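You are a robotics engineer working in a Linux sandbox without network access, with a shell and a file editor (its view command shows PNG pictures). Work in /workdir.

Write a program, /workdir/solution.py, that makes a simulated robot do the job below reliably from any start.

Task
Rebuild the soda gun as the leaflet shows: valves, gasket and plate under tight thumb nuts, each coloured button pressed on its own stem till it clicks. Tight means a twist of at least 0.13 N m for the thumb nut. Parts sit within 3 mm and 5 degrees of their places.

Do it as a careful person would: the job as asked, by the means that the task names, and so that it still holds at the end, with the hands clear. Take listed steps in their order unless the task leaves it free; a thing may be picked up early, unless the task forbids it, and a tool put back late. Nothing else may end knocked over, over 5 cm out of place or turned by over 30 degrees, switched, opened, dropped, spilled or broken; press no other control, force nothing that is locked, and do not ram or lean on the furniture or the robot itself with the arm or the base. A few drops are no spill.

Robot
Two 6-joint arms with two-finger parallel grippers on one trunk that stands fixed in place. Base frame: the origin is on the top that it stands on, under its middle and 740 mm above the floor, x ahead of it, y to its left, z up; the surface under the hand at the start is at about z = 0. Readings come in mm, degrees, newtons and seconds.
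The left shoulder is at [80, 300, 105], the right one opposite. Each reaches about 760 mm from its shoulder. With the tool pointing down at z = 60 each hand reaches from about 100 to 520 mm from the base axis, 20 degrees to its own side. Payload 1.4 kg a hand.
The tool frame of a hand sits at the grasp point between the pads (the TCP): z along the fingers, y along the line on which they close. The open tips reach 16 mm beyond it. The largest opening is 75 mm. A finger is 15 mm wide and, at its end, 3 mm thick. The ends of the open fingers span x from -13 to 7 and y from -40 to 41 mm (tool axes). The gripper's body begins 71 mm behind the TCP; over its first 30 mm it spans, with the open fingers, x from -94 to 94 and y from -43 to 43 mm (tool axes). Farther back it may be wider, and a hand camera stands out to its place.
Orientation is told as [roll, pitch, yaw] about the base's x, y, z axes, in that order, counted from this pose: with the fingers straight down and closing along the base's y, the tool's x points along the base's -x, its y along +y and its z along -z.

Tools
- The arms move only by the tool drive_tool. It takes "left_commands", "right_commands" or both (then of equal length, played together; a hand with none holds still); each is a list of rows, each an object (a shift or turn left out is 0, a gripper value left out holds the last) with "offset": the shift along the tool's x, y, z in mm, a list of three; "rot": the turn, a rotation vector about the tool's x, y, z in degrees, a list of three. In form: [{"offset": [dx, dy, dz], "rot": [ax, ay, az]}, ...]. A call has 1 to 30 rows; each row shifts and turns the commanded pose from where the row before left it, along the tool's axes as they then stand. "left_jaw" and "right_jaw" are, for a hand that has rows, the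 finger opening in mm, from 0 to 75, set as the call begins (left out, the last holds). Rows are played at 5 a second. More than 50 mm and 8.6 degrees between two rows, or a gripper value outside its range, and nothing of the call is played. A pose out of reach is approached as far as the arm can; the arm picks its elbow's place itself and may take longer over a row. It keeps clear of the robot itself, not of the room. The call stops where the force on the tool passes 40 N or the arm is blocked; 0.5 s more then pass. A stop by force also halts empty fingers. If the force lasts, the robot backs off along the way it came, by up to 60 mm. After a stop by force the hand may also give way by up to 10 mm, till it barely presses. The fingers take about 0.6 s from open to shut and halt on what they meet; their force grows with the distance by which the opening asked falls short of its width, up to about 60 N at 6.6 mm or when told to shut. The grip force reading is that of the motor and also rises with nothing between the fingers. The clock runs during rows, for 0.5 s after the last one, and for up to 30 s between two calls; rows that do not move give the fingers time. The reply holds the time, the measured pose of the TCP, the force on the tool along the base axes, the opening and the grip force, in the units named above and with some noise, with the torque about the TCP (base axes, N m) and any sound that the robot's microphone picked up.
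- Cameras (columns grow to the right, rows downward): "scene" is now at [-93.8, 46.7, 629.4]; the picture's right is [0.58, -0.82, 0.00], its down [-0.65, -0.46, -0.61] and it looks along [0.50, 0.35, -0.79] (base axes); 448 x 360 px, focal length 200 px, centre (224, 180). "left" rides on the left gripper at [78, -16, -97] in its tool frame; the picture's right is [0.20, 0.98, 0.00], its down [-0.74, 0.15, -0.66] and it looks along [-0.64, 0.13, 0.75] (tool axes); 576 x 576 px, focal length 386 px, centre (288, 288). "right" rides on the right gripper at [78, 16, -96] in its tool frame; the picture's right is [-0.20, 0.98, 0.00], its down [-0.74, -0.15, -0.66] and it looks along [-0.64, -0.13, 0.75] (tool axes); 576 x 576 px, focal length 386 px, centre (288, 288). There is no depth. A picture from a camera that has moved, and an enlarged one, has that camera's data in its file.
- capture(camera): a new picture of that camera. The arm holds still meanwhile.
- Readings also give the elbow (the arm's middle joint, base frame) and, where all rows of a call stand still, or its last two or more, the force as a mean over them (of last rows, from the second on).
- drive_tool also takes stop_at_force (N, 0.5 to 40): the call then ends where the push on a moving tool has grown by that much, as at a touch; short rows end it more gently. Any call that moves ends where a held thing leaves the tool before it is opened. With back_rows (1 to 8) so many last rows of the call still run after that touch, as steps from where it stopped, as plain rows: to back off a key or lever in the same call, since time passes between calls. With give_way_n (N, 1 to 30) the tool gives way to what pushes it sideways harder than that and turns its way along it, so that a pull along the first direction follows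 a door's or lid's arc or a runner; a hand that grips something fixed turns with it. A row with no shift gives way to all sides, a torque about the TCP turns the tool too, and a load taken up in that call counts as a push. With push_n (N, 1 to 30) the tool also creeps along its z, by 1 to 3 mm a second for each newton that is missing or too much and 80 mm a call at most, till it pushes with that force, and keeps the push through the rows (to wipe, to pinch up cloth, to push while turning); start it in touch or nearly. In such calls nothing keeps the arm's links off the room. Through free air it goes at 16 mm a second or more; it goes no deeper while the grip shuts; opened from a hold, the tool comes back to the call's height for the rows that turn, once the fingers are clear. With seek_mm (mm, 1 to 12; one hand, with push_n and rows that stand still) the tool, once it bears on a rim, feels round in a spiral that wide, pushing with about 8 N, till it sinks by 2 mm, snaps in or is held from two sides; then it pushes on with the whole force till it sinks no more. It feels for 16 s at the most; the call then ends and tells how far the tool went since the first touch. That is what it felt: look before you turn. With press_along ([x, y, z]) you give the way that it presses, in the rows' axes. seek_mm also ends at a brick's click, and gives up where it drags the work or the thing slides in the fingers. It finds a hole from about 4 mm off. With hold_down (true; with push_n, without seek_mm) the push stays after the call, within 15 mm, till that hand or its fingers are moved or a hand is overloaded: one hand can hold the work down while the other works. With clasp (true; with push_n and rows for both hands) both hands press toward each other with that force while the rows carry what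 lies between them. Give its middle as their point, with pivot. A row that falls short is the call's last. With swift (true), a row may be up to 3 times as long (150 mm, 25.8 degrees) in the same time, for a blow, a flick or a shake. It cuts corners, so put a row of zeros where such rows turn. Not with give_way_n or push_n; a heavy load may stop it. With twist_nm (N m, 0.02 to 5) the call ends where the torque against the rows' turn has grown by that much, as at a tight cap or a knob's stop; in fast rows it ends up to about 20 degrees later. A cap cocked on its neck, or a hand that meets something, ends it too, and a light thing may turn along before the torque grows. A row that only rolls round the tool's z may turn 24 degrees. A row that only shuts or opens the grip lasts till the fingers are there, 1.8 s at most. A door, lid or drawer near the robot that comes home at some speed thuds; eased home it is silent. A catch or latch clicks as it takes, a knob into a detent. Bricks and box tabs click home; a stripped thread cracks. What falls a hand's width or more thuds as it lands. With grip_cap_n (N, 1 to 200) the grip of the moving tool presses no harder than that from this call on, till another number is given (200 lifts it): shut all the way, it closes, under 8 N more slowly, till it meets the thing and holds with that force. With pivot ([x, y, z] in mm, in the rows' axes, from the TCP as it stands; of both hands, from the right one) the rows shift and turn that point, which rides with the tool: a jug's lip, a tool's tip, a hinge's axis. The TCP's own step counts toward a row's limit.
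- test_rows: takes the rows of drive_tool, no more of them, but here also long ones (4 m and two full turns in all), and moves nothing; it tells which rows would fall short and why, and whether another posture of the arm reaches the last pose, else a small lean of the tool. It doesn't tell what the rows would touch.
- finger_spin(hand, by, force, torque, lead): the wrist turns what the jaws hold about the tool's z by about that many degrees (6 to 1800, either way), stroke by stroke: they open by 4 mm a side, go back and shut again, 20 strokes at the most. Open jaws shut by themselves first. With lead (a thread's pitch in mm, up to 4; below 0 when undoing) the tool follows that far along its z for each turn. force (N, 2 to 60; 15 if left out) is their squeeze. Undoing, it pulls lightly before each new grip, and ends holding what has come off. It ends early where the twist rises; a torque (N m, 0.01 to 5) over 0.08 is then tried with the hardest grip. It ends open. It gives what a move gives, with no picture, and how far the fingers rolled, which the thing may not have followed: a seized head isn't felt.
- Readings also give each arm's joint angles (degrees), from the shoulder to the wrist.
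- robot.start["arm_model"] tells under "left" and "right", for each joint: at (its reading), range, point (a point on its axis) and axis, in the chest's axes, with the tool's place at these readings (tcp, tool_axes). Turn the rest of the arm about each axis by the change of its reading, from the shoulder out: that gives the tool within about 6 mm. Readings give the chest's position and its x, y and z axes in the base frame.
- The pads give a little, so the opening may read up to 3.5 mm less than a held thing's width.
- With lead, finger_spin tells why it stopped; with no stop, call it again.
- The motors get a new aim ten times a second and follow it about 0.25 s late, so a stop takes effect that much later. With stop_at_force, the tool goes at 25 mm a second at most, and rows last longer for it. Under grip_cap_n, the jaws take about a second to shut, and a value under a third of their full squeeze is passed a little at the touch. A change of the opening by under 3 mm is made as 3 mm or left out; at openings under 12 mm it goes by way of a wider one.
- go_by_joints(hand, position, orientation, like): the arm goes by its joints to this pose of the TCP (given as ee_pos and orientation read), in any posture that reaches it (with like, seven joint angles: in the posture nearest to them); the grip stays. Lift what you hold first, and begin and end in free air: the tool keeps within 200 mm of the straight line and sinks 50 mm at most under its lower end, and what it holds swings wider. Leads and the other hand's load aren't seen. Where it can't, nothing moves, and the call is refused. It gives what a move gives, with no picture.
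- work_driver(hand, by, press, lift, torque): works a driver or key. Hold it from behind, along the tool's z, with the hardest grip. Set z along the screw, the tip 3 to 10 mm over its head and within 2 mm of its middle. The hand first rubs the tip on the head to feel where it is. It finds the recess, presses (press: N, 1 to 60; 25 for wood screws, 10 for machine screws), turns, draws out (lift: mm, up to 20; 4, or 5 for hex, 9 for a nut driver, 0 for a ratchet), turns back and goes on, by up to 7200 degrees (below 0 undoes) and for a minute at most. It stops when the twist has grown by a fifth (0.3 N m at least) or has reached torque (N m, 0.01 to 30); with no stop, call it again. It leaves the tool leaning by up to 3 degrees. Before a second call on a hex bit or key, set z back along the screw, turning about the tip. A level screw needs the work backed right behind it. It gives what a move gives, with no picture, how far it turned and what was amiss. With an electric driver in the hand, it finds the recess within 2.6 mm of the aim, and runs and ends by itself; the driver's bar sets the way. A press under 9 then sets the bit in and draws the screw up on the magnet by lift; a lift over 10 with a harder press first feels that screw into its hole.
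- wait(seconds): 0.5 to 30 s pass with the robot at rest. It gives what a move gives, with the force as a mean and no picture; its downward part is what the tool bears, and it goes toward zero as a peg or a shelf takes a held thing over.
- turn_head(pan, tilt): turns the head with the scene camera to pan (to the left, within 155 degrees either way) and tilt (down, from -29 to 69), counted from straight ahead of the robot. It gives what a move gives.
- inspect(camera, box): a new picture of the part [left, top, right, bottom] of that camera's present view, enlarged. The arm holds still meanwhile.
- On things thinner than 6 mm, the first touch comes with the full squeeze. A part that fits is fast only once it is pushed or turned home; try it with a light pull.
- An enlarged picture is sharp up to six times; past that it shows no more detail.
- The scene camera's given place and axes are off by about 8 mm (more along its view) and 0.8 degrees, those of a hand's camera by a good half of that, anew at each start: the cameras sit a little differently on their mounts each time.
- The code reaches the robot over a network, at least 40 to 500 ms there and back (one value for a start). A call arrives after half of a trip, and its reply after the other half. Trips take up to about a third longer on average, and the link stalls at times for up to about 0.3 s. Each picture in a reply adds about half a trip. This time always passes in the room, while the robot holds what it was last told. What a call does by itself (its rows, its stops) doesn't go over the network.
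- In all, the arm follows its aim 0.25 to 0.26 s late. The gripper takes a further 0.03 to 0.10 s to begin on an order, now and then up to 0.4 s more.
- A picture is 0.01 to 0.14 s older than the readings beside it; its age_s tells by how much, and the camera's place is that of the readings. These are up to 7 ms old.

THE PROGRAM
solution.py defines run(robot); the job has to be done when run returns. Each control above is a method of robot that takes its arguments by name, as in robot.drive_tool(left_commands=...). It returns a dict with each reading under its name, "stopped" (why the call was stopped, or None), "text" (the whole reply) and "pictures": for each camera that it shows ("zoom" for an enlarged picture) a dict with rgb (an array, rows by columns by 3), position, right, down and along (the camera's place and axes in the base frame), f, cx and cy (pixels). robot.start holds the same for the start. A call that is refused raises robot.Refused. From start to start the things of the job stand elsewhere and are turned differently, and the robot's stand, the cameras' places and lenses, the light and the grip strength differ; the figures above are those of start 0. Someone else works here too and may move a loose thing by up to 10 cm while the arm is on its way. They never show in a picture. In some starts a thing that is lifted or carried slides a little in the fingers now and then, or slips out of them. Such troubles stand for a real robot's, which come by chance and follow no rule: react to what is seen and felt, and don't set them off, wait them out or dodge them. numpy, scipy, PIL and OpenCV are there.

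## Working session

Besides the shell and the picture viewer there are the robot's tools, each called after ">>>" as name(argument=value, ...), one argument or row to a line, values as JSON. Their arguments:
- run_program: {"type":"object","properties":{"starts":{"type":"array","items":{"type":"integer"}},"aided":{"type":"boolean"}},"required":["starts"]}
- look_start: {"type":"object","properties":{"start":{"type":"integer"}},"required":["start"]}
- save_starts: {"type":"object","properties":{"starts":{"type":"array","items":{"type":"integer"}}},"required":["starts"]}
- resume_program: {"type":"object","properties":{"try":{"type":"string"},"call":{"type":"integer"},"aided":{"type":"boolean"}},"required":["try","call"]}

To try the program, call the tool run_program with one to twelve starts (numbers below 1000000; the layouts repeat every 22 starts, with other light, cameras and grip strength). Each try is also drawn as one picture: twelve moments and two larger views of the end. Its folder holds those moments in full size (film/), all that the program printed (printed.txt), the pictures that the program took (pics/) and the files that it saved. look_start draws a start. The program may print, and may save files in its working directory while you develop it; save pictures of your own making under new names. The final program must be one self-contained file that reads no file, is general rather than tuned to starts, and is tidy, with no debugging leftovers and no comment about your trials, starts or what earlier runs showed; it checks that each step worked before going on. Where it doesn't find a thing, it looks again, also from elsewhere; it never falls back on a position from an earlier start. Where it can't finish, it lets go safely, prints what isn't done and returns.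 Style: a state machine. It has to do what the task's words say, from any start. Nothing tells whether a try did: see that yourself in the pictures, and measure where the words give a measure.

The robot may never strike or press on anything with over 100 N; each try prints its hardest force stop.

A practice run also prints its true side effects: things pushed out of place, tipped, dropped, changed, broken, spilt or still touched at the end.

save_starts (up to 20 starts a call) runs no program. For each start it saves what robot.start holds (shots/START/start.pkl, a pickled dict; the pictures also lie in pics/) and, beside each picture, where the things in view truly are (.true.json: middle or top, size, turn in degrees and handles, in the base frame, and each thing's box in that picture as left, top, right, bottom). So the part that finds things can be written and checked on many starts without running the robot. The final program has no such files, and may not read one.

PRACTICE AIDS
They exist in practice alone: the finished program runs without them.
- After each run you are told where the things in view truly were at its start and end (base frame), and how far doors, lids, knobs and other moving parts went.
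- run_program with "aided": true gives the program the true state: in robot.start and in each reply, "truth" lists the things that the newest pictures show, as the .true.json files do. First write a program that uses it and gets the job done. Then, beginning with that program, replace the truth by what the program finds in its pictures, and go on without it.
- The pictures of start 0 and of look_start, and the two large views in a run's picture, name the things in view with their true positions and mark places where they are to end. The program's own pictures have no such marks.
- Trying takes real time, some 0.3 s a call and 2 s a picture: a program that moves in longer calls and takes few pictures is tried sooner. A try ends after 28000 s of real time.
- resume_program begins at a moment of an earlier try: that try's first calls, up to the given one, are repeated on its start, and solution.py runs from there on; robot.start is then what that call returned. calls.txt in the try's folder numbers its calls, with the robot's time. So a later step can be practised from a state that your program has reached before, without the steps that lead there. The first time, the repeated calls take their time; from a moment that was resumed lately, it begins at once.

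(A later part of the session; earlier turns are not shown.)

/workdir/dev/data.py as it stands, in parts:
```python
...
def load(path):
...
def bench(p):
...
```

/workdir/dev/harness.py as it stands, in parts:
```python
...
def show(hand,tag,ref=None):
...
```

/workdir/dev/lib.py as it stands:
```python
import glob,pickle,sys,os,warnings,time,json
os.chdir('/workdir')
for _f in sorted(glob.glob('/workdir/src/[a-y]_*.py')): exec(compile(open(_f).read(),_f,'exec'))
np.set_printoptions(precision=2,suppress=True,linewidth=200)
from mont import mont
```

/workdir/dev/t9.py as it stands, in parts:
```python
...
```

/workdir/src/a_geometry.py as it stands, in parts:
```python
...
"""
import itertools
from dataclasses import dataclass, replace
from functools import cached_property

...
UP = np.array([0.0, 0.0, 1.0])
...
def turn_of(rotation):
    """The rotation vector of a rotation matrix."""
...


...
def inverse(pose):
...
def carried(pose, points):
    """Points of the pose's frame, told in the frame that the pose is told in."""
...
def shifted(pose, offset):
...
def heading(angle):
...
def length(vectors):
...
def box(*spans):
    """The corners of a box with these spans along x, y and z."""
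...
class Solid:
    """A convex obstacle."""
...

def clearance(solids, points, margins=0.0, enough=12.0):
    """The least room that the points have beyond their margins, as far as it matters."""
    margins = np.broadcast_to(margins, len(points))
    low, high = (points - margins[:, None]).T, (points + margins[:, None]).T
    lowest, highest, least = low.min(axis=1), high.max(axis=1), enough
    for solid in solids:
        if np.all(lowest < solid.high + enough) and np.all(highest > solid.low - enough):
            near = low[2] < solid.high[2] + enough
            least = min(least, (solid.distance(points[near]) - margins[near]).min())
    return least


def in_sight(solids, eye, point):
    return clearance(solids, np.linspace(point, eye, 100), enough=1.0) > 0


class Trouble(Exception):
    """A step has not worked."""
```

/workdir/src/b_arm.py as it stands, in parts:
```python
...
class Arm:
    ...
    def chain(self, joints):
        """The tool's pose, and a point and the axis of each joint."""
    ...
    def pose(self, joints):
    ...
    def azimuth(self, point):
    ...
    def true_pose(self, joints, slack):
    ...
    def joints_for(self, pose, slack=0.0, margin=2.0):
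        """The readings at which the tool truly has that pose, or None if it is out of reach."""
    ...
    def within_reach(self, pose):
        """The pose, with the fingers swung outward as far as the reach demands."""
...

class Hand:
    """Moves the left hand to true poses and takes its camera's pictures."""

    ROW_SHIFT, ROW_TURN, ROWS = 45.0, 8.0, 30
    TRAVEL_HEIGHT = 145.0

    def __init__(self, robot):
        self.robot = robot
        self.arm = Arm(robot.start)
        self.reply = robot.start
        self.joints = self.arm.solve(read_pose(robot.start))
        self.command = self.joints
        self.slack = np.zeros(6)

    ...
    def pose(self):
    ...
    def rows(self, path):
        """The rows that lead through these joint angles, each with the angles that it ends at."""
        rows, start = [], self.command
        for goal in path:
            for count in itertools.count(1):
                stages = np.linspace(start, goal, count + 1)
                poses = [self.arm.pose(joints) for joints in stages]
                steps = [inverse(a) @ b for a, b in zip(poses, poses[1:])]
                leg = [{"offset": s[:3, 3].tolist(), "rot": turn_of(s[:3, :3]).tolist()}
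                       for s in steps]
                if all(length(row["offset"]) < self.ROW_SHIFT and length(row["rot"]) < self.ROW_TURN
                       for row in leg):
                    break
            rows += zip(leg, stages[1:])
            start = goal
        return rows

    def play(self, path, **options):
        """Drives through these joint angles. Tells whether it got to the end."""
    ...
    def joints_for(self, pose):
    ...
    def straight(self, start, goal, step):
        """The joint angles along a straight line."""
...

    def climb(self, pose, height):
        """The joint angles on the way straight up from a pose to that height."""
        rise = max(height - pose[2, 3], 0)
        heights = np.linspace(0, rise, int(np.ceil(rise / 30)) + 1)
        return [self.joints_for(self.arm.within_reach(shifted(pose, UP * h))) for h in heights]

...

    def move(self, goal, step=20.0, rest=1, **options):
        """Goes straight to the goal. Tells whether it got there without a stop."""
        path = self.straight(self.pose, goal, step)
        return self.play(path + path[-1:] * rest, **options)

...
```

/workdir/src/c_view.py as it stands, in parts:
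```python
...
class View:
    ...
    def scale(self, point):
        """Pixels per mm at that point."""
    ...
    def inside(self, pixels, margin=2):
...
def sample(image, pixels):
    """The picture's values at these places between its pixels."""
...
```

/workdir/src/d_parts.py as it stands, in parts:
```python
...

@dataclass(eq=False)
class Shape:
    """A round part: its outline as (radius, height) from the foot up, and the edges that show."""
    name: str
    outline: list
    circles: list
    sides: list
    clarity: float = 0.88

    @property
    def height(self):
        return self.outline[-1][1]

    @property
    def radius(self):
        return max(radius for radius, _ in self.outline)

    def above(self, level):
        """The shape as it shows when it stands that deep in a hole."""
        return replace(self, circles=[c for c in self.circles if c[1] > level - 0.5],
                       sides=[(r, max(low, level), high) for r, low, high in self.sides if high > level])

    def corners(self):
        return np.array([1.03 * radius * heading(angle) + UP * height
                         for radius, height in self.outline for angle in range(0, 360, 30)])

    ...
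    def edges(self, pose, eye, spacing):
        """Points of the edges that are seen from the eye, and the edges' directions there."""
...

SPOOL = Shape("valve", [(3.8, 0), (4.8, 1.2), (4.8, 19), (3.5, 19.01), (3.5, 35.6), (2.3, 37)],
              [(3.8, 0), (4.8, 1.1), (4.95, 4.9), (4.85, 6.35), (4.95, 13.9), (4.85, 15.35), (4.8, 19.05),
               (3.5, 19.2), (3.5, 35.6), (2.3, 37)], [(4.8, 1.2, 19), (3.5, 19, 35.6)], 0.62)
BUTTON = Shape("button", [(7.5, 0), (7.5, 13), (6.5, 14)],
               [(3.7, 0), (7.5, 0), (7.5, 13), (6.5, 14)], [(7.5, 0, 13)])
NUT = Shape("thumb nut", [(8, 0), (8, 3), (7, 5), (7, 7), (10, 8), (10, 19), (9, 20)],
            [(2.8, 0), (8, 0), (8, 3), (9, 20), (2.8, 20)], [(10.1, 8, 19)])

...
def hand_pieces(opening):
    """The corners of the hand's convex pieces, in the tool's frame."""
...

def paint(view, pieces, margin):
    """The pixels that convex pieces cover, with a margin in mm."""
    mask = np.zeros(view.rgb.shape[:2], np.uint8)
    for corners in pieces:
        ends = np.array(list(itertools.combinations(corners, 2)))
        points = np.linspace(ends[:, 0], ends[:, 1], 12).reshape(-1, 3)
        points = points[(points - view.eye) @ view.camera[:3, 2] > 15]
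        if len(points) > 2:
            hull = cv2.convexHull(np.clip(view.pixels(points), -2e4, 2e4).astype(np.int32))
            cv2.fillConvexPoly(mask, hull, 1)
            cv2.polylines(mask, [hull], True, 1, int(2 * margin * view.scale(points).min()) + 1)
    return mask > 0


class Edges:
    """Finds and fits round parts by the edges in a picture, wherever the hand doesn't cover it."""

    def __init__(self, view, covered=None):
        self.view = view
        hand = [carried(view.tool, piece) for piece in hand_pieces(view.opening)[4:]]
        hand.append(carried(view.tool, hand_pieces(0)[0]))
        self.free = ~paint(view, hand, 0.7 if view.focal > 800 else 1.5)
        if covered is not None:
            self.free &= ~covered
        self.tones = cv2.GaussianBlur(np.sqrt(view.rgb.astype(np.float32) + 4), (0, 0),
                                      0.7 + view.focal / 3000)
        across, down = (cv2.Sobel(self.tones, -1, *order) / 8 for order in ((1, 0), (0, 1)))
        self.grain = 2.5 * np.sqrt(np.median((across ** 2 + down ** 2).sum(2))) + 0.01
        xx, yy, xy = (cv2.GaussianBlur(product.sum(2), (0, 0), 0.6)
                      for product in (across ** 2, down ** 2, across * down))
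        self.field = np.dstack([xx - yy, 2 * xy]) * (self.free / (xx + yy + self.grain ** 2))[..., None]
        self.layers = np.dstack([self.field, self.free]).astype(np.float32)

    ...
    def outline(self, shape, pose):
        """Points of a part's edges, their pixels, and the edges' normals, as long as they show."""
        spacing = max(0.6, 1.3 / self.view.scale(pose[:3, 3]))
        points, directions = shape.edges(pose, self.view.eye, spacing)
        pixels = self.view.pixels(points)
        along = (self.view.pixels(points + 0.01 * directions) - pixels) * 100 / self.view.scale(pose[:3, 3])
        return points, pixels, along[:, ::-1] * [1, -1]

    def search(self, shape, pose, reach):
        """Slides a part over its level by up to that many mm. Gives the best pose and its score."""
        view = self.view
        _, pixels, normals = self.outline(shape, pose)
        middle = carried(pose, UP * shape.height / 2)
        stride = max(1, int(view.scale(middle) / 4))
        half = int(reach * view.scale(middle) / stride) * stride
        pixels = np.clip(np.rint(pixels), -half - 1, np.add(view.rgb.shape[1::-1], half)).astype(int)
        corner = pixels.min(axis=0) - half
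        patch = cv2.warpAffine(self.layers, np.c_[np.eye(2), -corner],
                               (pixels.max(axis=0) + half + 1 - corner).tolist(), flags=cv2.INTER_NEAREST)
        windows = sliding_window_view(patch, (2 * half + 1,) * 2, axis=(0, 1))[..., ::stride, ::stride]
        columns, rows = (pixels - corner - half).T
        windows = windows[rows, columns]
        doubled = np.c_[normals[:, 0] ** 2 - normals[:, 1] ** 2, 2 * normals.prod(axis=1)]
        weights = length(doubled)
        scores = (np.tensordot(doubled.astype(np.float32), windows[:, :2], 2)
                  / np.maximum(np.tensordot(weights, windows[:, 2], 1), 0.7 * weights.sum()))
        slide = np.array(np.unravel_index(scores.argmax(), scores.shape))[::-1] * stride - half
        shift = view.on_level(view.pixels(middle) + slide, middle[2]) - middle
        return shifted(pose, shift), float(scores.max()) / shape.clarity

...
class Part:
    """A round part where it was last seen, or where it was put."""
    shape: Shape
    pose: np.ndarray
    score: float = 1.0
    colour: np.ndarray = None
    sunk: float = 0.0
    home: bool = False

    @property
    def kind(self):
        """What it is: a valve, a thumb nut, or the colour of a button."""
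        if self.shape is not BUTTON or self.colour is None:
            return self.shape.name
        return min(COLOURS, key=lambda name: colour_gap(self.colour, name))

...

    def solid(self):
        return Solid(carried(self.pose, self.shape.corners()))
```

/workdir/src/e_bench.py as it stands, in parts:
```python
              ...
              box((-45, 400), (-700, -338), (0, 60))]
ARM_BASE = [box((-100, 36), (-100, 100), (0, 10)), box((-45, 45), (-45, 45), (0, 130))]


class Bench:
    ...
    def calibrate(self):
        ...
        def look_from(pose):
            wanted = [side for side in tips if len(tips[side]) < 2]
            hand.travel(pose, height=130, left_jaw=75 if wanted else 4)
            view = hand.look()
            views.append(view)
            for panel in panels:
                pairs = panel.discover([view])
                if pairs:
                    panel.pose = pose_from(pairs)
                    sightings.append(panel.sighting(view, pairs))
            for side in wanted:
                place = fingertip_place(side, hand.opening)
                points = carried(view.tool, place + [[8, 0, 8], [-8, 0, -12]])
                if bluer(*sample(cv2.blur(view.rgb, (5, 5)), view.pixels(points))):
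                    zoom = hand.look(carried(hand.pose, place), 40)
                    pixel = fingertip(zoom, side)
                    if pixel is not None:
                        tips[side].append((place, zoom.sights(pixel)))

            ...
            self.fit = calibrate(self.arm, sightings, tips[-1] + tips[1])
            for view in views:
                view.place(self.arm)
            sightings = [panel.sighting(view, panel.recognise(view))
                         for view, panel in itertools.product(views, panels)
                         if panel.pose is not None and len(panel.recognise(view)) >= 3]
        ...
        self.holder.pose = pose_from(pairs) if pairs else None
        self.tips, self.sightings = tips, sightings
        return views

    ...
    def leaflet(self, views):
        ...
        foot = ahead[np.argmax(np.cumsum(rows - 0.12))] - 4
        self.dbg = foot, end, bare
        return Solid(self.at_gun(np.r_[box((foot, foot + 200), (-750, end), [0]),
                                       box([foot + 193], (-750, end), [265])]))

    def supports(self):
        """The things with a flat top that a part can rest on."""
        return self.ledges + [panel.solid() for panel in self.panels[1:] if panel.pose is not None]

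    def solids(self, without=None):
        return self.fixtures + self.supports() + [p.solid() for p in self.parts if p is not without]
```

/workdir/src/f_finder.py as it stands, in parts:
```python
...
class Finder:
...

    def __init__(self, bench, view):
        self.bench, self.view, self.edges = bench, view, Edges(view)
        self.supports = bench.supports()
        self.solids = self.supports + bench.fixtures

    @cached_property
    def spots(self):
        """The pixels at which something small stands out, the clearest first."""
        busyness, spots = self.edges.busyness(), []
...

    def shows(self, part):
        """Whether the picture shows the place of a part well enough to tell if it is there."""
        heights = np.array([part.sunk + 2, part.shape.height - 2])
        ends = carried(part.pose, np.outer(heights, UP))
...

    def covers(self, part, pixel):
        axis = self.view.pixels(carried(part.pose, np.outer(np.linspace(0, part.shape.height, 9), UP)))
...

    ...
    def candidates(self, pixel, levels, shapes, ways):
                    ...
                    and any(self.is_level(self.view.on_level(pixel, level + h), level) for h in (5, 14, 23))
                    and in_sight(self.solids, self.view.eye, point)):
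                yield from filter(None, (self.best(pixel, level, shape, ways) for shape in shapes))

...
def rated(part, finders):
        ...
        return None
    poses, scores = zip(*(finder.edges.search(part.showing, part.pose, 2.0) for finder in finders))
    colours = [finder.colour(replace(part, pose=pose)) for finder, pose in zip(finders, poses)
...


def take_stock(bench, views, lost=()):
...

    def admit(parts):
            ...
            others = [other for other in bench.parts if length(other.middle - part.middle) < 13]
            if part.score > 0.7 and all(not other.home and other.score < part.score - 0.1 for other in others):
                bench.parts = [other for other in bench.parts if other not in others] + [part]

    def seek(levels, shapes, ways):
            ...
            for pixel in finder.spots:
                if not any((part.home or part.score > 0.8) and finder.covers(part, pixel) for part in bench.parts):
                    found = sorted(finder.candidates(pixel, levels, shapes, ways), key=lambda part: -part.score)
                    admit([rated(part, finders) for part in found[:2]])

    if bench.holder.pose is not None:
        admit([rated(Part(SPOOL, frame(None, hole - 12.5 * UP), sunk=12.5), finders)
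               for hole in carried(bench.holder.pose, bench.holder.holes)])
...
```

```bash
cd /workdir; export OMP_NUM_THREADS=1; cat >> src/d_parts.py <<'E'
E
python3 - <<'E'
p='/workdir/src/d_parts.py';s=open(p).read()
s=s.replace("[(3.8, 0), (4.8, 1.2), (4.8, 19)","[(3.3, 0), (4.8, 1.6), (4.8, 19)").replace("[(3.8, 0), (4.8, 1.1), (4.95","[(3.3, -0.3), (4.8, 1.4), (4.95").replace("(4.8, 1.2, 19)","(4.8, 1.6, 19)")
s=s.replace('''def paint(view''','''def surface(corners, spacing):
    """Points on the faces of a piece with eight corners."""
    grid = corners.reshape(2, 2, 2, 3)
    for axis in range(3):
        ends = np.moveaxis(grid, axis, 0)
        grid = np.linspace(*ends, int(np.ceil(length(ends[1] - ends[0]).max() / spacing)) + 1, axis=axis)
    outer = np.ones(grid.shape[:3], bool)
    outer[1:-1, 1:-1, 1:-1] = False
    return grid[outer]


@cache
def hand_points(opening):
    """Points all over the hand, and the room that each of them should have."""
    points = np.concatenate([surface(piece, 2.5 + length(piece.mean(axis=0)) / 13)
                             for piece in hand_pieces(opening)])
    return points, 0.4 + length(points - [0, 0, 8]) / 25


def paint(view''')
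open(p,'w').write(s)
p='/workdir/src/a_geometry.py';s=open(p).read()
s=s.replace("import cached_property","import cache, cached_property")
open(p,'w').write(s)
E
cat > dev/t10.py <<'E'
from data import *
import re,collections
D,arm,V=load('runs/013_start17');R=pickle.load(open('runs/016_start17/guard.pkl','rb'))
print(len(hand_points(20)[0]),collections.Counter(re.sub(r'[\d.]+','#',t)[:110] for q,n,t in R).most_common(6))
X=[];Y=[]
for q,n,t in R:
    ok='every row' in t;m=re.search(r'row (\d+)',t)
    if not ok and (int(m.group(1))<n-3 or 'body' not in t and 'itself' not in t): continue
    X.append(q);Y.append(ok)
Y=np.array(Y);print(len(Y),Y.mean());pts=hand_points(20)[0]
C=[arm.chain(q) for q in X];P=[carried(c[0],pts)-arm.foot for c in C]
def seg(p,a,b): t=np.clip((p-a)@(b-a)/((b-a)@(b-a)),0,1);return length(p-a-t[:,None]*(b-a))
F={}
for H in(60,80,100,120,140,170): F['cyl%d'%H]=np.array([length(np.c_[p[:,:2],np.maximum(p[:,2]-H,0)]).min() for p in P])
F['arm']=np.array([seg(p+arm.foot,c[1][1],c[1][2]).min() for p,c in zip(P,C)])
F['sh']=np.array([length(p+arm.foot-c[1][1]).min() for p,c in zip(P,C)])
F['plate']=np.array([length(np.maximum(np.abs(p-[-32,0,0])-[68,100,10],0)).min() for p in P])
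for k,f in F.items():
    th=np.arange(0,120);e=[((f>t)!=Y).sum() for t in th];print(k,th[np.argmin(e)],min(e),np.percentile(f[Y],[0,2,10]),np.percentile(f[~Y],[90,98,100]))
best=min((((F[k]>a)&(F[j]>c))!=Y).sum().item()*1e6+a*1e3+c+i/10 for i,(k,j) in enumerate([(k,j) for k in F if 'cyl' in k for j in('arm',)]) for a in range(20,80,2) for c in range(10,70,2));print(best)
E
python3 dev/t10.py
```

```text
3172 [('every row is in reach', 316), ("left hand would fall short: row # (row #: the arm would meet the robot's body; short by # mm and # degrees; no", 244), ("left hand would fall short: row #, # (row #: the arm would meet the robot's body; short by # mm and # degrees;", 97), ("left hand would fall short: row #, #, # (row #: the arm would meet the robot's body; short by # mm and # degre", 42), ("left hand would fall short: row #, #, #, # (row #: the arm would meet the robot's body; short by # mm and # de", 1)]
700 0.4514285714285714
cyl60 79 114 [52.55 60.15 69.  ] [ 83.62  94.15 111.51]
cyl80 68 104 [48.17 53.34 62.32] [70.97 84.72 95.6 ]
cyl100 59 92 [42.11 47.39 54.02] [60.03 72.91 95.25]
cyl120 52 90 [35.13 39.1  49.72] [53.58 69.   93.59]
cyl140 47 109 [27.2  31.85 41.22] [50.96 68.48 93.49]
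cyl170 41 132 [ 5.64 20.13 31.4 ] [50.21 68.48 93.49]
arm 35 79 [12.9  22.93 34.56] [36.49 50.76 78.36]
sh 41 94 [26.78 35.51 40.75] [45.44 60.63 78.36]
plate 49 216 [ 0.   13.96 26.03] [ 76.15 102.26 122.43]
76062022.1
```

```bash
cd /workdir; export OMP_NUM_THREADS=1; python3 - <<'E'
p='src/a_geometry.py';s=open(p).read()
s=s.replace("import itertools\n","import heapq\nimport itertools\n")
s=s.replace('''

def clearance(solids''','''
    def hides(self, eye, points):
        """For each point, whether the solid lies between it and the eye."""
        here, there = (np.atleast_2d(p) @ self.planes[:, :3].T + self.planes[:, 3] for p in (points, eye))
        crossing = here / (here - there + 1e-9)
        enter = np.where(here > 0, np.where(there > 0, 2, crossing), 0).max(axis=1)
        return enter < np.where((here <= 0) & (there > 0), crossing, 1).min(axis=1)


def clearance(solids''')
a=s.index("def in_sight(");b=s.index("class Trouble")
s=s[:a]+'''def in_sight(solids, eye, points):
    """For each point, whether the eye sees it past the solids."""
    points = np.atleast_2d(points)
    low, high = np.minimum(points.min(axis=0), eye), np.maximum(points.max(axis=0), eye)
    seen = np.ones(len(points), bool)
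    for solid in solids:
        if (low < solid.high).all() and (high > solid.low).all():
            seen &= ~solid.hides(eye, points)
    return seen


'''+s[b:]
s=s.replace('''    """A step has not worked."""
''','''    """A step has not worked."""


class Slip(Trouble):
    """What the hand held is no longer in it."""
''')
open(p,'w').write(s)

p='src/d_parts.py';s=open(p).read()
a=s.index("    def above(self, level):");b=s.index("    def corners(self):")
s=s[:a]+s[b:]
s=s.replace("    sunk: float = 0.0\n","")
s=s.replace('''
    @property
    def showing(self):
        return self.shape.above(self.sunk) if self.sunk else self.shape
''','')
s=s.replace('''    def __init__(self, view, covered=None):
        self.view = view
''','''    def __init__(self, view, solids=()):
        self.view, self.solids = view, list(solids)
''')
s=s.replace('''        if covered is not None:
            self.free &= ~covered
''','')
s=s.replace('''        points, directions = shape.edges(pose, self.view.eye, spacing)
        pixels = self.view.pixels(points)
        along = (self.view.pixels(points + 0.01 * directions) - pixels) * 100 / self.view.scale(pose[:3, 3])
        return points, pixels, along[:, ::-1] * [1, -1]''','''        points, directions = shape.edges(pose, self.view.eye, spacing)
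        pixels = self.view.pixels(points)
        along = (self.view.pixels(points + 0.01 * directions) - pixels) * 100 / self.view.scale(pose[:3, 3])
        along *= in_sight(self.solids, self.view.eye, points + 0.5 * UP)[:, None] + 1e-6
        return points, pixels, along[:, ::-1] * [1, -1]''')
s=s.replace("np.maximum(np.tensordot(weights, windows[:, 2], 1), 0.7 * weights.sum()))","np.maximum(np.tensordot(weights, windows[:, 2], 1),\n                               max(0.7 * weights.sum(), 0.2 * len(weights))))")
s=s.replace('''    sides: list
    clarity: float = 0.88
''','''    sides: list
    clarity: float = 0.88
    grip: Grip = None
''')
s=s.replace('''@dataclass(eq=False)
class Shape:
    """A round part: its outline as (radius, height) from the foot up, and the edges that show."""''','''@dataclass
class Grip:
    """How a part is held: its width there, the fingertips' height over its foot, and the force."""
    width: float
    tips: float
    force: float


@dataclass(eq=False)
class Shape:
    """A round part: its outline as (radius, height) from the foot up, and the edges that show.

    The clarity is the share of these edges that a picture commonly brings out.
    """''')
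s=s.replace("(3.5, 19, 35.6)], 0.62)","(3.5, 19, 35.6)],\n              0.63, Grip(7, 23, 40))")
s=s.replace("[(7.5, 0, 13)])","[(7.5, 0, 13)], grip=Grip(15, 2.5, 50))")
s=s.replace("[(10.1, 8, 19)])","[(10.1, 8, 19)],\n            grip=Grip(20, 7, 40))\nBORE = Shape(\"bore\", [(0, 0), (0, 0.01)], [(5.3, 0)], [])")
s=s.replace('''        return np.array([1.03 * radius * heading(angle) + UP * height
                         for radius, height in self.outline for angle in range(0, 360, 30)])''','''        return np.array([radius * heading(angle) + UP * height
                         for radius, height in self.outline for angle in range(0, 360, 30)])''')
s=s.replace('''    def solid(self):
        return Solid(carried(self.pose, self.shape.corners()))''','''    @cached_property
    def solid(self):
        return Solid(carried(self.pose, self.shape.corners()))''')
open(p,'w').write(s)

p='src/b_arm.py';s=open(p).read()
s=s.replace("    TRAVEL_HEIGHT = 145.0\n","")
a=s.index("    def climb(self, pose, height):");b=s.index("    def move(self, goal")
s=s[:a]+'''    def allows(self, path):
        """Whether the robot would drive through these joint angles without meeting itself."""
        picks = np.unique(np.linspace(0, len(path) - 1, self.ROWS).round().astype(int))
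        poses = [self.arm.pose(joints) for joints in [self.command] + [path[k] for k in picks]]
        rows = [row_between(a, b) for a, b in zip(poses, poses[1:])]
        return "fall short" not in self.robot.test_rows(left_commands=rows)["text"]

    def fly(self, path, **options):
        """Drives through free air, where the arm comes to rest near the place that it aims at."""
        if not self.play(path + path[-1:], **options):
            raise Trouble("the arm was held up on its way")
        if length((self.arm.pose(self.command) - self.arm.pose(self.joints))[:3, 3]) > 4:
            self.command = self.joints

    def settle(self, goal, within=0.3):
        """Makes up for the softness and friction of the joints, in free air."""
        for _ in range(5):
            miss = (self.pose - goal)[:3, 3]
            if length(miss * [1, 1, 0.5]) < within:
                return
            self.play([self.command + self.joints_for(goal) - self.joints] * 2)

'''+s[b:]
s=s.replace('''        """Goes straight to the goal. Tells whether it got there without a stop."""
        path = self.straight(self.pose, goal, step)
        return self.play(path + path[-1:] * rest, **options)''','''        """Shifts the aim by the way from the hand to the goal. Tells whether nothing stopped it."""
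        path = [joints + self.command - self.joints for joints in self.straight(self.pose, goal, step)]
        return self.play(path + path[-1:] * rest, **options)''')
s=s.replace('''                steps = [inverse(a) @ b for a, b in zip(poses, poses[1:])]
                leg = [{"offset": s[:3, 3].tolist(), "rot": turn_of(s[:3, :3]).tolist()}
                       for s in steps]
''','''                leg = [row_between(a, b) for a, b in zip(poses, poses[1:])]
''')
s=s.replace('''class Hand:''','''def row_between(start, goal):
    step = inverse(start) @ goal
    return {"offset": step[:3, 3].tolist(), "rot": turn_of(step[:3, :3]).tolist()}


class Hand:''')
open(p,'w').write(s)

p='src/e_bench.py';s=open(p).read()
s=s.replace("ARM_BASE = [box((-100, 36), (-100, 100), (0, 10)), box((-45, 45), (-45, 45), (0, 130))]","ARM_BASE = [box((-100, 36), (-100, 100), (0, 10)),\n            np.array([42 * heading(angle) + z * UP for angle in range(0, 360, 30) for z in (0, 100)])]")
s=s.replace("[p.solid() for p in self.parts if p is not without]","[p.solid for p in self.parts if p is not without]")
s=s.replace("hand.travel(pose, height=130, left_jaw=75 if wanted else 4)","self.travel(pose, 130, left_jaw=75 if wanted else 4)")
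s=s.replace("        self.dbg = foot, end, bare\n","")
s=s.replace("        self.tips, self.sightings = tips, sightings\n","        self.tips, self.sightings = tips, sightings\n")
s=s.replace('''        return self.ledges + [panel.solid() for panel in self.panels[1:] if panel.pose is not None]''','''        return self.ledges + [panel.solid() for panel in self.panels[1:]
                              if self.ledges and panel.pose is not None]''')
s+='''
    def room(self, pose, opening, solids, load=None):
        """How much more than it needs the hand has around it, with the points of what it holds."""
        points, margins = hand_points(round(opening))
        if load is not None:
            points, margins = np.r_[points, load], np.r_[margins, np.full(len(load), 1.0)]
        points = carried(pose, points)
        return min(clearance(solids, points, margins), (points[:, 2] - margins).min() + 0.5)

    def route(self, start, goal, height, load=None):
        """The joint angles on the way up, across and down, high enough to clear everything."""
        hand, arm, solids = self.hand, self.arm, self.solids()

        def raised(pose, level):
            rise, outward = max(level - pose[2, 3], 0), heading(arm.azimuth(pose[:3, 3]))
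            cramped = 165 - (pose[:3, 3] - arm.foot) @ outward
            shift = UP * rise + outward * np.clip(cramped, 0, 2 * max(pose[2, 3] + rise - 80, 0))
            return arm.within_reach(shifted(pose, shift * (rise > 0)))

        def climb(pose, level):
            count = int(np.ceil(max(level - pose[2, 3], 0) / 25))
            return [hand.joints_for(raised(pose, z)) for z in np.linspace(pose[2, 3], level, count + 1)]

        for level in np.arange(height, 300, 15):
            up, down = climb(start, level), climb(goal, level)[::-1]
            count = int(np.ceil(np.abs(up[-1] - down[0]).max() / 5))
            across = [raised(arm.true_pose(joints, 0), level)
                      for joints in np.linspace(up[-1], down[0], count + 1)[1:-1]]
            if all(self.room(pose, hand.opening, solids, load) > 9 for pose in across):
                return up[1:] + [hand.joints_for(pose) for pose in across] + down
        raise Trouble("there is no way to a place")

    def travel(self, goal, height=125, load=None, **options):
        self.hand.fly(self.route(self.hand.pose, goal, height, load), **options)
'''
open(p,'w').write(s)

p='src/f_finder.py';s=open(p).read()
s=s.replace('''        self.bench, self.view, self.edges = bench, view, Edges(view)
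        self.supports = bench.supports()
        self.solids = self.supports + bench.fixtures
''','''        self.bench, self.view, self.supports = bench, view, bench.supports()
        self.solids = self.supports + bench.fixtures
        self.edges = Edges(view, self.solids)
''')
a=s.index("        heights = np.array([part.sunk");b=s.index("    def covers(")
s=s[:a]+'''        axis = carried(part.pose, np.outer(np.linspace(2, part.shape.height - 2, 5), UP))
        pixels = self.view.pixels(axis)
        return (self.view.inside(pixels, 6).all() and sample(self.edges.free, pixels).min() > 0.9
                and self.view.scale(part.middle) > 1.1
                and in_sight(self.solids, self.view.eye, axis + UP).mean() > 0.5)

'''+s[b:]
s=s.replace("part.showing","part.shape").replace(", sunk=12.5)",")")
s=s.replace("and in_sight(self.solids, self.view.eye, point)):","and in_sight(self.solids, self.view.eye, point)[0]):")
s=s.replace("if part.score > 0.7 and all(","if part.score > 0.64 and all(")
s=s.replace("for part in bench.parts):\n                    found","for part in bench.parts):\n                    found")
open(p,'w').write(s)
E
sed -i 's/    if sum(q.shape is SPOOL.*//' dev/t9.py; python3 dev/t9.py
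```

```text
012_start10 6s 0s n=17 min 0.85 err 1.3  MISS valve [114.0, 397.0, 5.0];
012_start11 6s 0s n=18 min 0.77 err 1.3 
012_start12 5s 0s n=18 min 0.86 err 1.8 
012_start13 6s 0s n=18 min 0.77 err 1.1 
012_start15 6s 0s n=18 min 0.88 err 1.3 
012_start14 7s 0s n=18 min 0.84 err 1.1 
012_start2 5s 0s n=18 min 0.76 err 1.6 
012_start16 6s 0s n=18 min 0.86 err 1.4 
012_start6 7s 0s n=18 min 0.76 err 1.3 
012_start3 8s 0s n=18 min 0.85 err 1.5 
012_start7 6s 0s n=18 min 0.82 err 1.2 
012_start9 6s 0s n=17 min 0.88 err 2.0  MISS valve [389.0, 404.0, 22.0];
013_start17 6s 0s n=17 min 0.79 err 1.3  MISS valve [372.0, 230.0, 5.0];
013_start18 6s 0s n=18 min 0.81 err 1.9 
013_start19 6s 0s n=18 min 0.78 err 2.1 
009_start0 4s 0s n=17 min 0.89 err 1.2  MISS valve [166.0, 494.0, 19.0];
009_start1 5s 0s n=18 min 0.79 err 1.8 
009_start4 5s 0s n=18 min 0.89 err 0.8 
009_start5 5s 0s n=18 min 0.74 err 1.7 
009_start8 4s 0s n=18 min 0.84 err 1.3 
```

```bash
cd /workdir; ls; ls src dev; wc -l src/*; cat src/a_geometry.py src/b_arm.py
```

```text
dev
out
pics
runs
shots
solution.py
src
start0
dev:
ba1.py
ba2.py
build.sh
cal1.py
cal2.py
data.py
e1.py
e2.py
e3.py
e4.py
fing.py
harness.py
head.py
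head2.py
kin.py
lib.py
mont.py
sheet.py
t1.py
t10.py
t11.py
t12.py
t2.py
t3.py
t4.py
t5.py
t6.py
t7.py
t8.py
t9.py
x1.py
x2.py
x3.py

src:
a_geometry.py
b_arm.py
c_view.py
d_parts.py
e_bench.py
f_finder.py
  151 src/a_geometry.py
  241 src/b_arm.py
  245 src/c_view.py
  262 src/d_parts.py
  166 src/e_bench.py
  115 src/f_finder.py
 1180 total
"""Rebuilds the soda gun with the left arm: valves, gasket, plate, thumb nuts and buttons.

Lengths are in mm, angles in degrees and poses are 4 x 4 matrices. The arm's readings are some
millimetres and degrees off, so the program first calibrates arm and hand camera on the holes of
the gun, the gasket and the plate. All places are then told in that calibrated frame, in which
the table is the plane z = 0.
"""
import heapq
import itertools
from dataclasses import dataclass, replace
from functools import cache, cached_property

import cv2
import numpy as np
from numpy.lib.stride_tricks import sliding_window_view
from scipy import ndimage
from scipy.optimize import least_squares
from scipy.spatial import ConvexHull
from scipy.spatial.transform import Rotation

# ---------------------------------------------------------------------------------- geometry

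UP = np.array([0.0, 0.0, 1.0])
FINGERS_DOWN = np.diag([-1.0, 1.0, -1.0])


def turn(vector):
    """The rotation matrix of a rotation vector."""
    return cv2.Rodrigues(np.radians(np.array(vector, float)))[0]


def turn_of(rotation):
    """The rotation vector of a rotation matrix."""
    return Rotation.from_matrix(rotation).as_rotvec(degrees=True)


def frame(rotation=None, origin=(0, 0, 0)):
    pose = np.eye(4)
    pose[:3, 3] = origin
    if rotation is not None:
        pose[:3, :3] = rotation
    return pose


def flat_frame(x, y, yaw, z=0.0):
    return frame(turn(UP * yaw), (x, y, z))


def inverse(pose):
    return frame(pose[:3, :3].T, -pose[:3, :3].T @ pose[:3, 3])


def carried(pose, points):
    """Points of the pose's frame, told in the frame that the pose is told in."""
    return np.asarray(points, float) @ pose[:3, :3].T + pose[:3, 3]


def shifted(pose, offset):
    return frame(pose[:3, :3], pose[:3, 3] + offset)


def turned(pose, vector, pivot):
    rotation = turn(vector)
    return frame(rotation @ pose[:3, :3], pivot + rotation @ (pose[:3, 3] - pivot))


def tool_pose(point, yaw, pitch=0.0):
    """A pose of the tool. A negative pitch swings the fingers away from the camera's side."""
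    return frame(turn(UP * yaw) @ turn([0, pitch, 0]) @ FINGERS_DOWN, point)


def bearing(vector):
    return np.degrees(np.arctan2(vector[1], vector[0]))


def heading(angle):
    return np.array([np.cos(np.radians(angle)), np.sin(np.radians(angle)), 0.0])


def wrapped(angle, period=360):
    return (angle + period / 2) % period - period / 2


def length(vectors):
    return np.linalg.norm(vectors, axis=-1)


def unit(vectors):
    return vectors / (length(vectors)[..., None] + 1e-12)


def box(*spans):
    """The corners of a box with these spans along x, y and z."""
    return np.array(list(itertools.product(*spans)), float)


def loft(*sections):
    """The corners of a body with these cross sections: y, half the width, bottom and top."""
    return np.concatenate([box((-half, half), [y], (low, high)) for y, half, low, high in sections])


class Solid:
    """A convex obstacle."""

    def __init__(self, corners):
        self.corners = corners
        self.planes = np.unique(ConvexHull(corners).equations.round(5), axis=0)
        self.low, self.high = corners.min(axis=0), corners.max(axis=0)

    def distance(self, points):
        return (points @ self.planes[:, :3].T + self.planes[:, 3]).max(axis=-1)

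    def hides(self, eye, points):
        """For each point, whether the solid lies between it and the eye."""
        here, there = (np.atleast_2d(p) @ self.planes[:, :3].T + self.planes[:, 3] for p in (points, eye))
        crossing = here / (here - there + 1e-9)
        enter = np.where(here > 0, np.where(there > 0, 2, crossing), 0).max(axis=1)
        return enter < np.where((here <= 0) & (there > 0), crossing, 1).min(axis=1)


def clearance(solids, points, margins=0.0, enough=12.0):
    """The least room that the points have beyond their margins, as far as it matters."""
    margins = np.broadcast_to(margins, len(points))
    low, high = (points - margins[:, None]).T, (points + margins[:, None]).T
    lowest, highest, least = low.min(axis=1), high.max(axis=1), enough
    for solid in solids:
        if np.all(lowest < solid.high + enough) and np.all(highest > solid.low - enough):
            near = low[2] < solid.high[2] + enough
            least = min(least, (solid.distance(points[near]) - margins[near]).min())
    return least


def in_sight(solids, eye, points):
    """For each point, whether the eye sees it past the solids."""
    points = np.atleast_2d(points)
    low, high = np.minimum(points.min(axis=0), eye), np.maximum(points.max(axis=0), eye)
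    seen = np.ones(len(points), bool)
    for solid in solids:
        if (low < solid.high).all() and (high > solid.low).all():
            seen &= ~solid.hides(eye, points)
    return seen


class Trouble(Exception):
    """A step has not worked."""


class Slip(Trouble):
    """What the hand held is no longer in it."""


# --------------------------------------------------------------------------------------- arm

class Arm:
    """The left arm's kinematics, and the errors that lie between its readings and the truth."""

    JOINTS = [0, 1, 3, 4, 5, 6]
    PLAY_WIDTH = 0.12
    # Each group of errors: what to expect, and how far off that may be.
    ERRORS = {
        "mount shift": ([0, 0, 0], [4, 4, 5]),
        "mount turn": ([0, 0, 0], [0.5, 0.5, 0.5]),
        "offset": ([0, 0, 0, 0, 0, 0], [0.01, 0.6, 0.6, 3, 2, 2]),
        "sag": ([0, 0.11, 0.24, 0.17, 0.47, 0], [0.01, 0.08, 0.1, 0.1, 0.2, 0.01]),
        "play": ([0.12, 0, 0, 0, 0.05, 0.03], [0.05, 0.02, 0.02, 0.02, 0.04, 0.04]),
        "base tilt": ([0, 0], [0.5, 0.8]),
        "base height": ([0], [10]),
    }

    def __init__(self, start):
        model = start["arm_model"]["left"]
        chest = frame(np.array(start["chest axes"]).T, start["chest position"])
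        self.home = np.array(model["at"])[self.JOINTS]
        self.limits = np.array(model["range"], float)[self.JOINTS]
        self.points = carried(chest, model["point"])[self.JOINTS]
        self.axes = unit(np.array(model["axis"])[self.JOINTS] @ chest[:3, :3].T)
        self.tool = chest @ frame(turn(turn_of(np.array(model["tool_axes"]).T)), model["tcp"])
        self.foot = self.points[0] * [1, 1, 0]
        self.given_mount = inverse(read_pose(start)) @ camera_pose(start["pictures"]["left"])
        self.expected, self.spread = (
            np.concatenate([group[k] for group in self.ERRORS.values()]) for k in (0, 1))
        self.set_errors(self.expected)

    def set_errors(self, values):
        self.values = np.array(values, float)
        ends = np.cumsum([len(group[0]) for group in self.ERRORS.values()])
        self.error = error = dict(zip(self.ERRORS, np.split(self.values, ends[:-1])))
        self.mount = shifted(turned(self.given_mount, error["mount turn"], self.given_mount[:3, 3]),
                             error["mount shift"])
        self.base = shifted(turned(frame(), [*error["base tilt"], 0], self.foot),
                            UP * error["base height"])

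    def chain(self, joints):
        """The tool's pose, and a point and the axis of each joint."""
        pose, points, axes = frame(), [], []
        for point, axis, angle in zip(self.points, self.axes, joints - self.home):
            points.append(carried(pose, point))
            axes.append(pose[:3, :3] @ axis)
            rotation = turn(axis * angle)
            pose = pose @ frame(rotation, point - rotation @ point)
        return pose @ self.tool, np.array(points), np.array(axes)

    def pose(self, joints):
        return self.chain(joints)[0]

    def azimuth(self, point):
        return bearing(point - self.foot)

    def solve(self, pose):
        """The joint angles that give the pose, or None if it is too far away."""
        azimuth = self.azimuth(carried(pose, [-44, 0, -131]))
        spin = wrapped(bearing(pose[:3, 1]) - 90 - azimuth)
        joints = np.array([-azimuth, 26, 90, 60, 90, spin])
        for _ in range(25):
            now, points, axes = self.chain(joints)
            miss = np.r_[pose[:3, 3] - now[:3, 3], turn_of(pose[:3, :3] @ now[:3, :3].T)]
            if np.abs(miss).max() < 2e-3:
                return joints
            slope = np.vstack([np.radians(np.cross(axes, now[:3, 3] - points).T), axes.T])
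            step = np.linalg.solve(slope.T @ slope + 1e-3 * np.eye(6), slope.T @ miss)
            joints = joints + step * min(1, 25 / np.abs(step).max())
        return None

    def bend(self, joints, slack):
        """By how much the links stand off the motors' readings."""
        tool, points, axes = self.chain(joints)
        hand = carried(tool, [0, 0, -110])
        weights = [hand, 0.45 * points[2] + 0.25 * points[3] + 0.3 * hand,
                   (points[3] + hand) / 2, hand, hand, points[5]]
        levers = np.sum(np.cross(weights - points, -UP) * axes, axis=1) / 100
        return self.error["offset"] + self.error["sag"] * levers - self.error["play"] * slack

    def true_pose(self, joints, slack):
        return self.base @ self.pose(joints + self.bend(joints, slack))

    def joints_for(self, pose, slack=0.0, margin=2.0):
        """The readings at which the tool truly has that pose, or None if it is out of reach."""
        links = self.solve(inverse(self.base) @ pose)
        if links is None:
            return None
        joints = links - self.bend(links - self.error["offset"], slack)
        inside = (joints > self.limits[:, 0] + margin) & (joints < self.limits[:, 1] - margin)
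        return joints if inside.all() and joints[2] > 12 else None

    def within_reach(self, pose):
        """The pose, with the fingers swung outward as far as the reach demands."""
        across = np.cross(heading(self.azimuth(pose[:3, 3])), UP)
        for lean in range(0, 60, 3):
            leaning = turned(pose, across * lean, pose[:3, 3])
            if self.joints_for(leaning) is not None:
                return leaning
        raise Trouble("a place is out of reach")


def read_pose(reply):
    rotation = Rotation.from_euler("xyz", reply["left_orientation"], degrees=True).as_matrix()
    return frame(rotation @ FINGERS_DOWN, reply["left_ee_pos"])


def camera_pose(picture):
    axes = np.array([picture["right"], picture["down"], picture["along"]]).T
    return frame(turn(turn_of(axes)), picture["position"])


def row_between(start, goal):
    step = inverse(start) @ goal
    return {"offset": step[:3, 3].tolist(), "rot": turn_of(step[:3, :3]).tolist()}


class Hand:
    """Moves the left hand to true poses and takes its camera's pictures."""

    ROW_SHIFT, ROW_TURN, ROWS = 45.0, 8.0, 30

    def __init__(self, robot):
        self.robot = robot
        self.arm = Arm(robot.start)
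        self.reply = robot.start
        self.joints = self.arm.solve(read_pose(robot.start))
        self.command = self.joints
        self.slack = np.zeros(6)

    @property
    def pose(self):
        return self.arm.true_pose(self.joints, self.slack)

    @property
    def opening(self):
        return self.reply["left_opening"]

    def update(self, reading):
        joints = self.arm.solve(reading)
        self.slack = np.clip(self.slack + (joints - self.joints) / Arm.PLAY_WIDTH, -1, 1)
        self.joints = joints

    def note(self, reply, command=None):
        """Takes in a reply. Without a command, the robot is taken to aim where it stands."""
        self.reply = reply
        self.update(read_pose(reply))
        self.command = self.joints if command is None else command
        return reply

    def rows(self, path):
        """The rows that lead through these joint angles, each with the angles that it ends at."""
        rows, start = [], self.command
        for goal in path:
            for count in itertools.count(1):
                stages = np.linspace(start, goal, count + 1)
                poses = [self.arm.pose(joints) for joints in stages]
                leg = [row_between(a, b) for a, b in zip(poses, poses[1:])]
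                if all(length(row["offset"]) < self.ROW_SHIFT and length(row["rot"]) < self.ROW_TURN
                       for row in leg):
                    break
            rows += zip(leg, stages[1:])
            start = goal
        return rows

    def play(self, path, **options):
        """Drives through these joint angles. Tells whether it got to the end."""
        rows = self.rows(path)
        for first in range(0, len(rows), self.ROWS):
            batch = rows[first:first + self.ROWS]
            reply = self.robot.drive_tool(left_commands=[row for row, _ in batch], **options)
            cut = bool(reply["stopped"]) or "out of reach" in reply["text"]
            self.note(reply, None if cut or "push_n" in options else batch[-1][1])
            if cut:
                return False
        return True

    def joints_for(self, pose):
        joints = self.arm.joints_for(pose, self.slack, margin=0.3)
        if joints is None:
            raise Trouble("a place is out of reach")
        return joints

    def straight(self, start, goal, step):
        """The joint angles along a straight line."""
        shift = goal[:3, 3] - start[:3, 3]
        swing = turn_of(goal[:3, :3] @ start[:3, :3].T)
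        count = int(max(1, np.ceil(length(shift) / step), np.ceil(length(swing) / 7)))
        return [self.joints_for(shifted(turned(start, swing * part, start[:3, 3]), shift * part))
                for part in np.arange(1, count + 1) / count]

    def allows(self, path):
        """Whether the robot would drive through these joint angles without meeting itself."""
        picks = np.unique(np.linspace(0, len(path) - 1, self.ROWS).round().astype(int))
        poses = [self.arm.pose(joints) for joints in [self.command] + [path[k] for k in picks]]
        rows = [row_between(a, b) for a, b in zip(poses, poses[1:])]
        return "fall short" not in self.robot.test_rows(left_commands=rows)["text"]

    def fly(self, path, **options):
        """Drives through free air, where the arm comes to rest near the place that it aims at."""
        if not self.play(path + path[-1:], **options):
            raise Trouble("the arm was held up on its way")
        if length((self.arm.pose(self.command) - self.arm.pose(self.joints))[:3, 3]) > 4:
            self.command = self.joints

    def settle(self, goal, within=0.3):
        """Makes up for the softness and friction of the joints, in free air."""
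        for _ in range(5):
            miss = (self.pose - goal)[:3, 3]
            if length(miss * [1, 1, 0.5]) < within:
                return
            self.play([self.command + self.joints_for(goal) - self.joints] * 2)

    def move(self, goal, step=20.0, rest=1, **options):
        """Shifts the aim by the way from the hand to the goal. Tells whether nothing stopped it."""
        path = [joints + self.command - self.joints for joints in self.straight(self.pose, goal, step)]
        return self.play(path + path[-1:] * rest, **options)

    def jaw(self, opening, rest=3, **options):
        self.play([self.command] * rest, left_jaw=opening, **options)
        return self.opening

    def look(self, point=None, width=None):
        """A picture; given a point, an enlarged one of that many mm around it."""
        if point is None:
            picture = self.robot.capture(camera="left")["pictures"]["left"]
        else:
            whole = self.robot.start["pictures"]["left"]
            size = whole["rgb"].shape[1::-1]
            seen = carried(inverse(self.pose @ self.arm.mount), point)
            half = np.clip(whole["f"] * width / 2 / max(seen[2], 1), min(size) / 12, min(size) / 2)
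            middle = seen[:2] / max(seen[2], 1) * whole["f"] + [whole["cx"], whole["cy"]]
            middle = np.clip(middle, half, np.subtract(size, half))
            corner = np.floor(middle - half).astype(int).tolist()
            box = corner + [value + int(2 * half) for value in corner]
            picture = self.robot.inspect(camera="left", box=box)["pictures"]["zoom"]
        self.update(camera_pose(picture) @ inverse(self.arm.given_mount))
        return View(picture, self.arm, self.joints, self.slack, self.opening)
```

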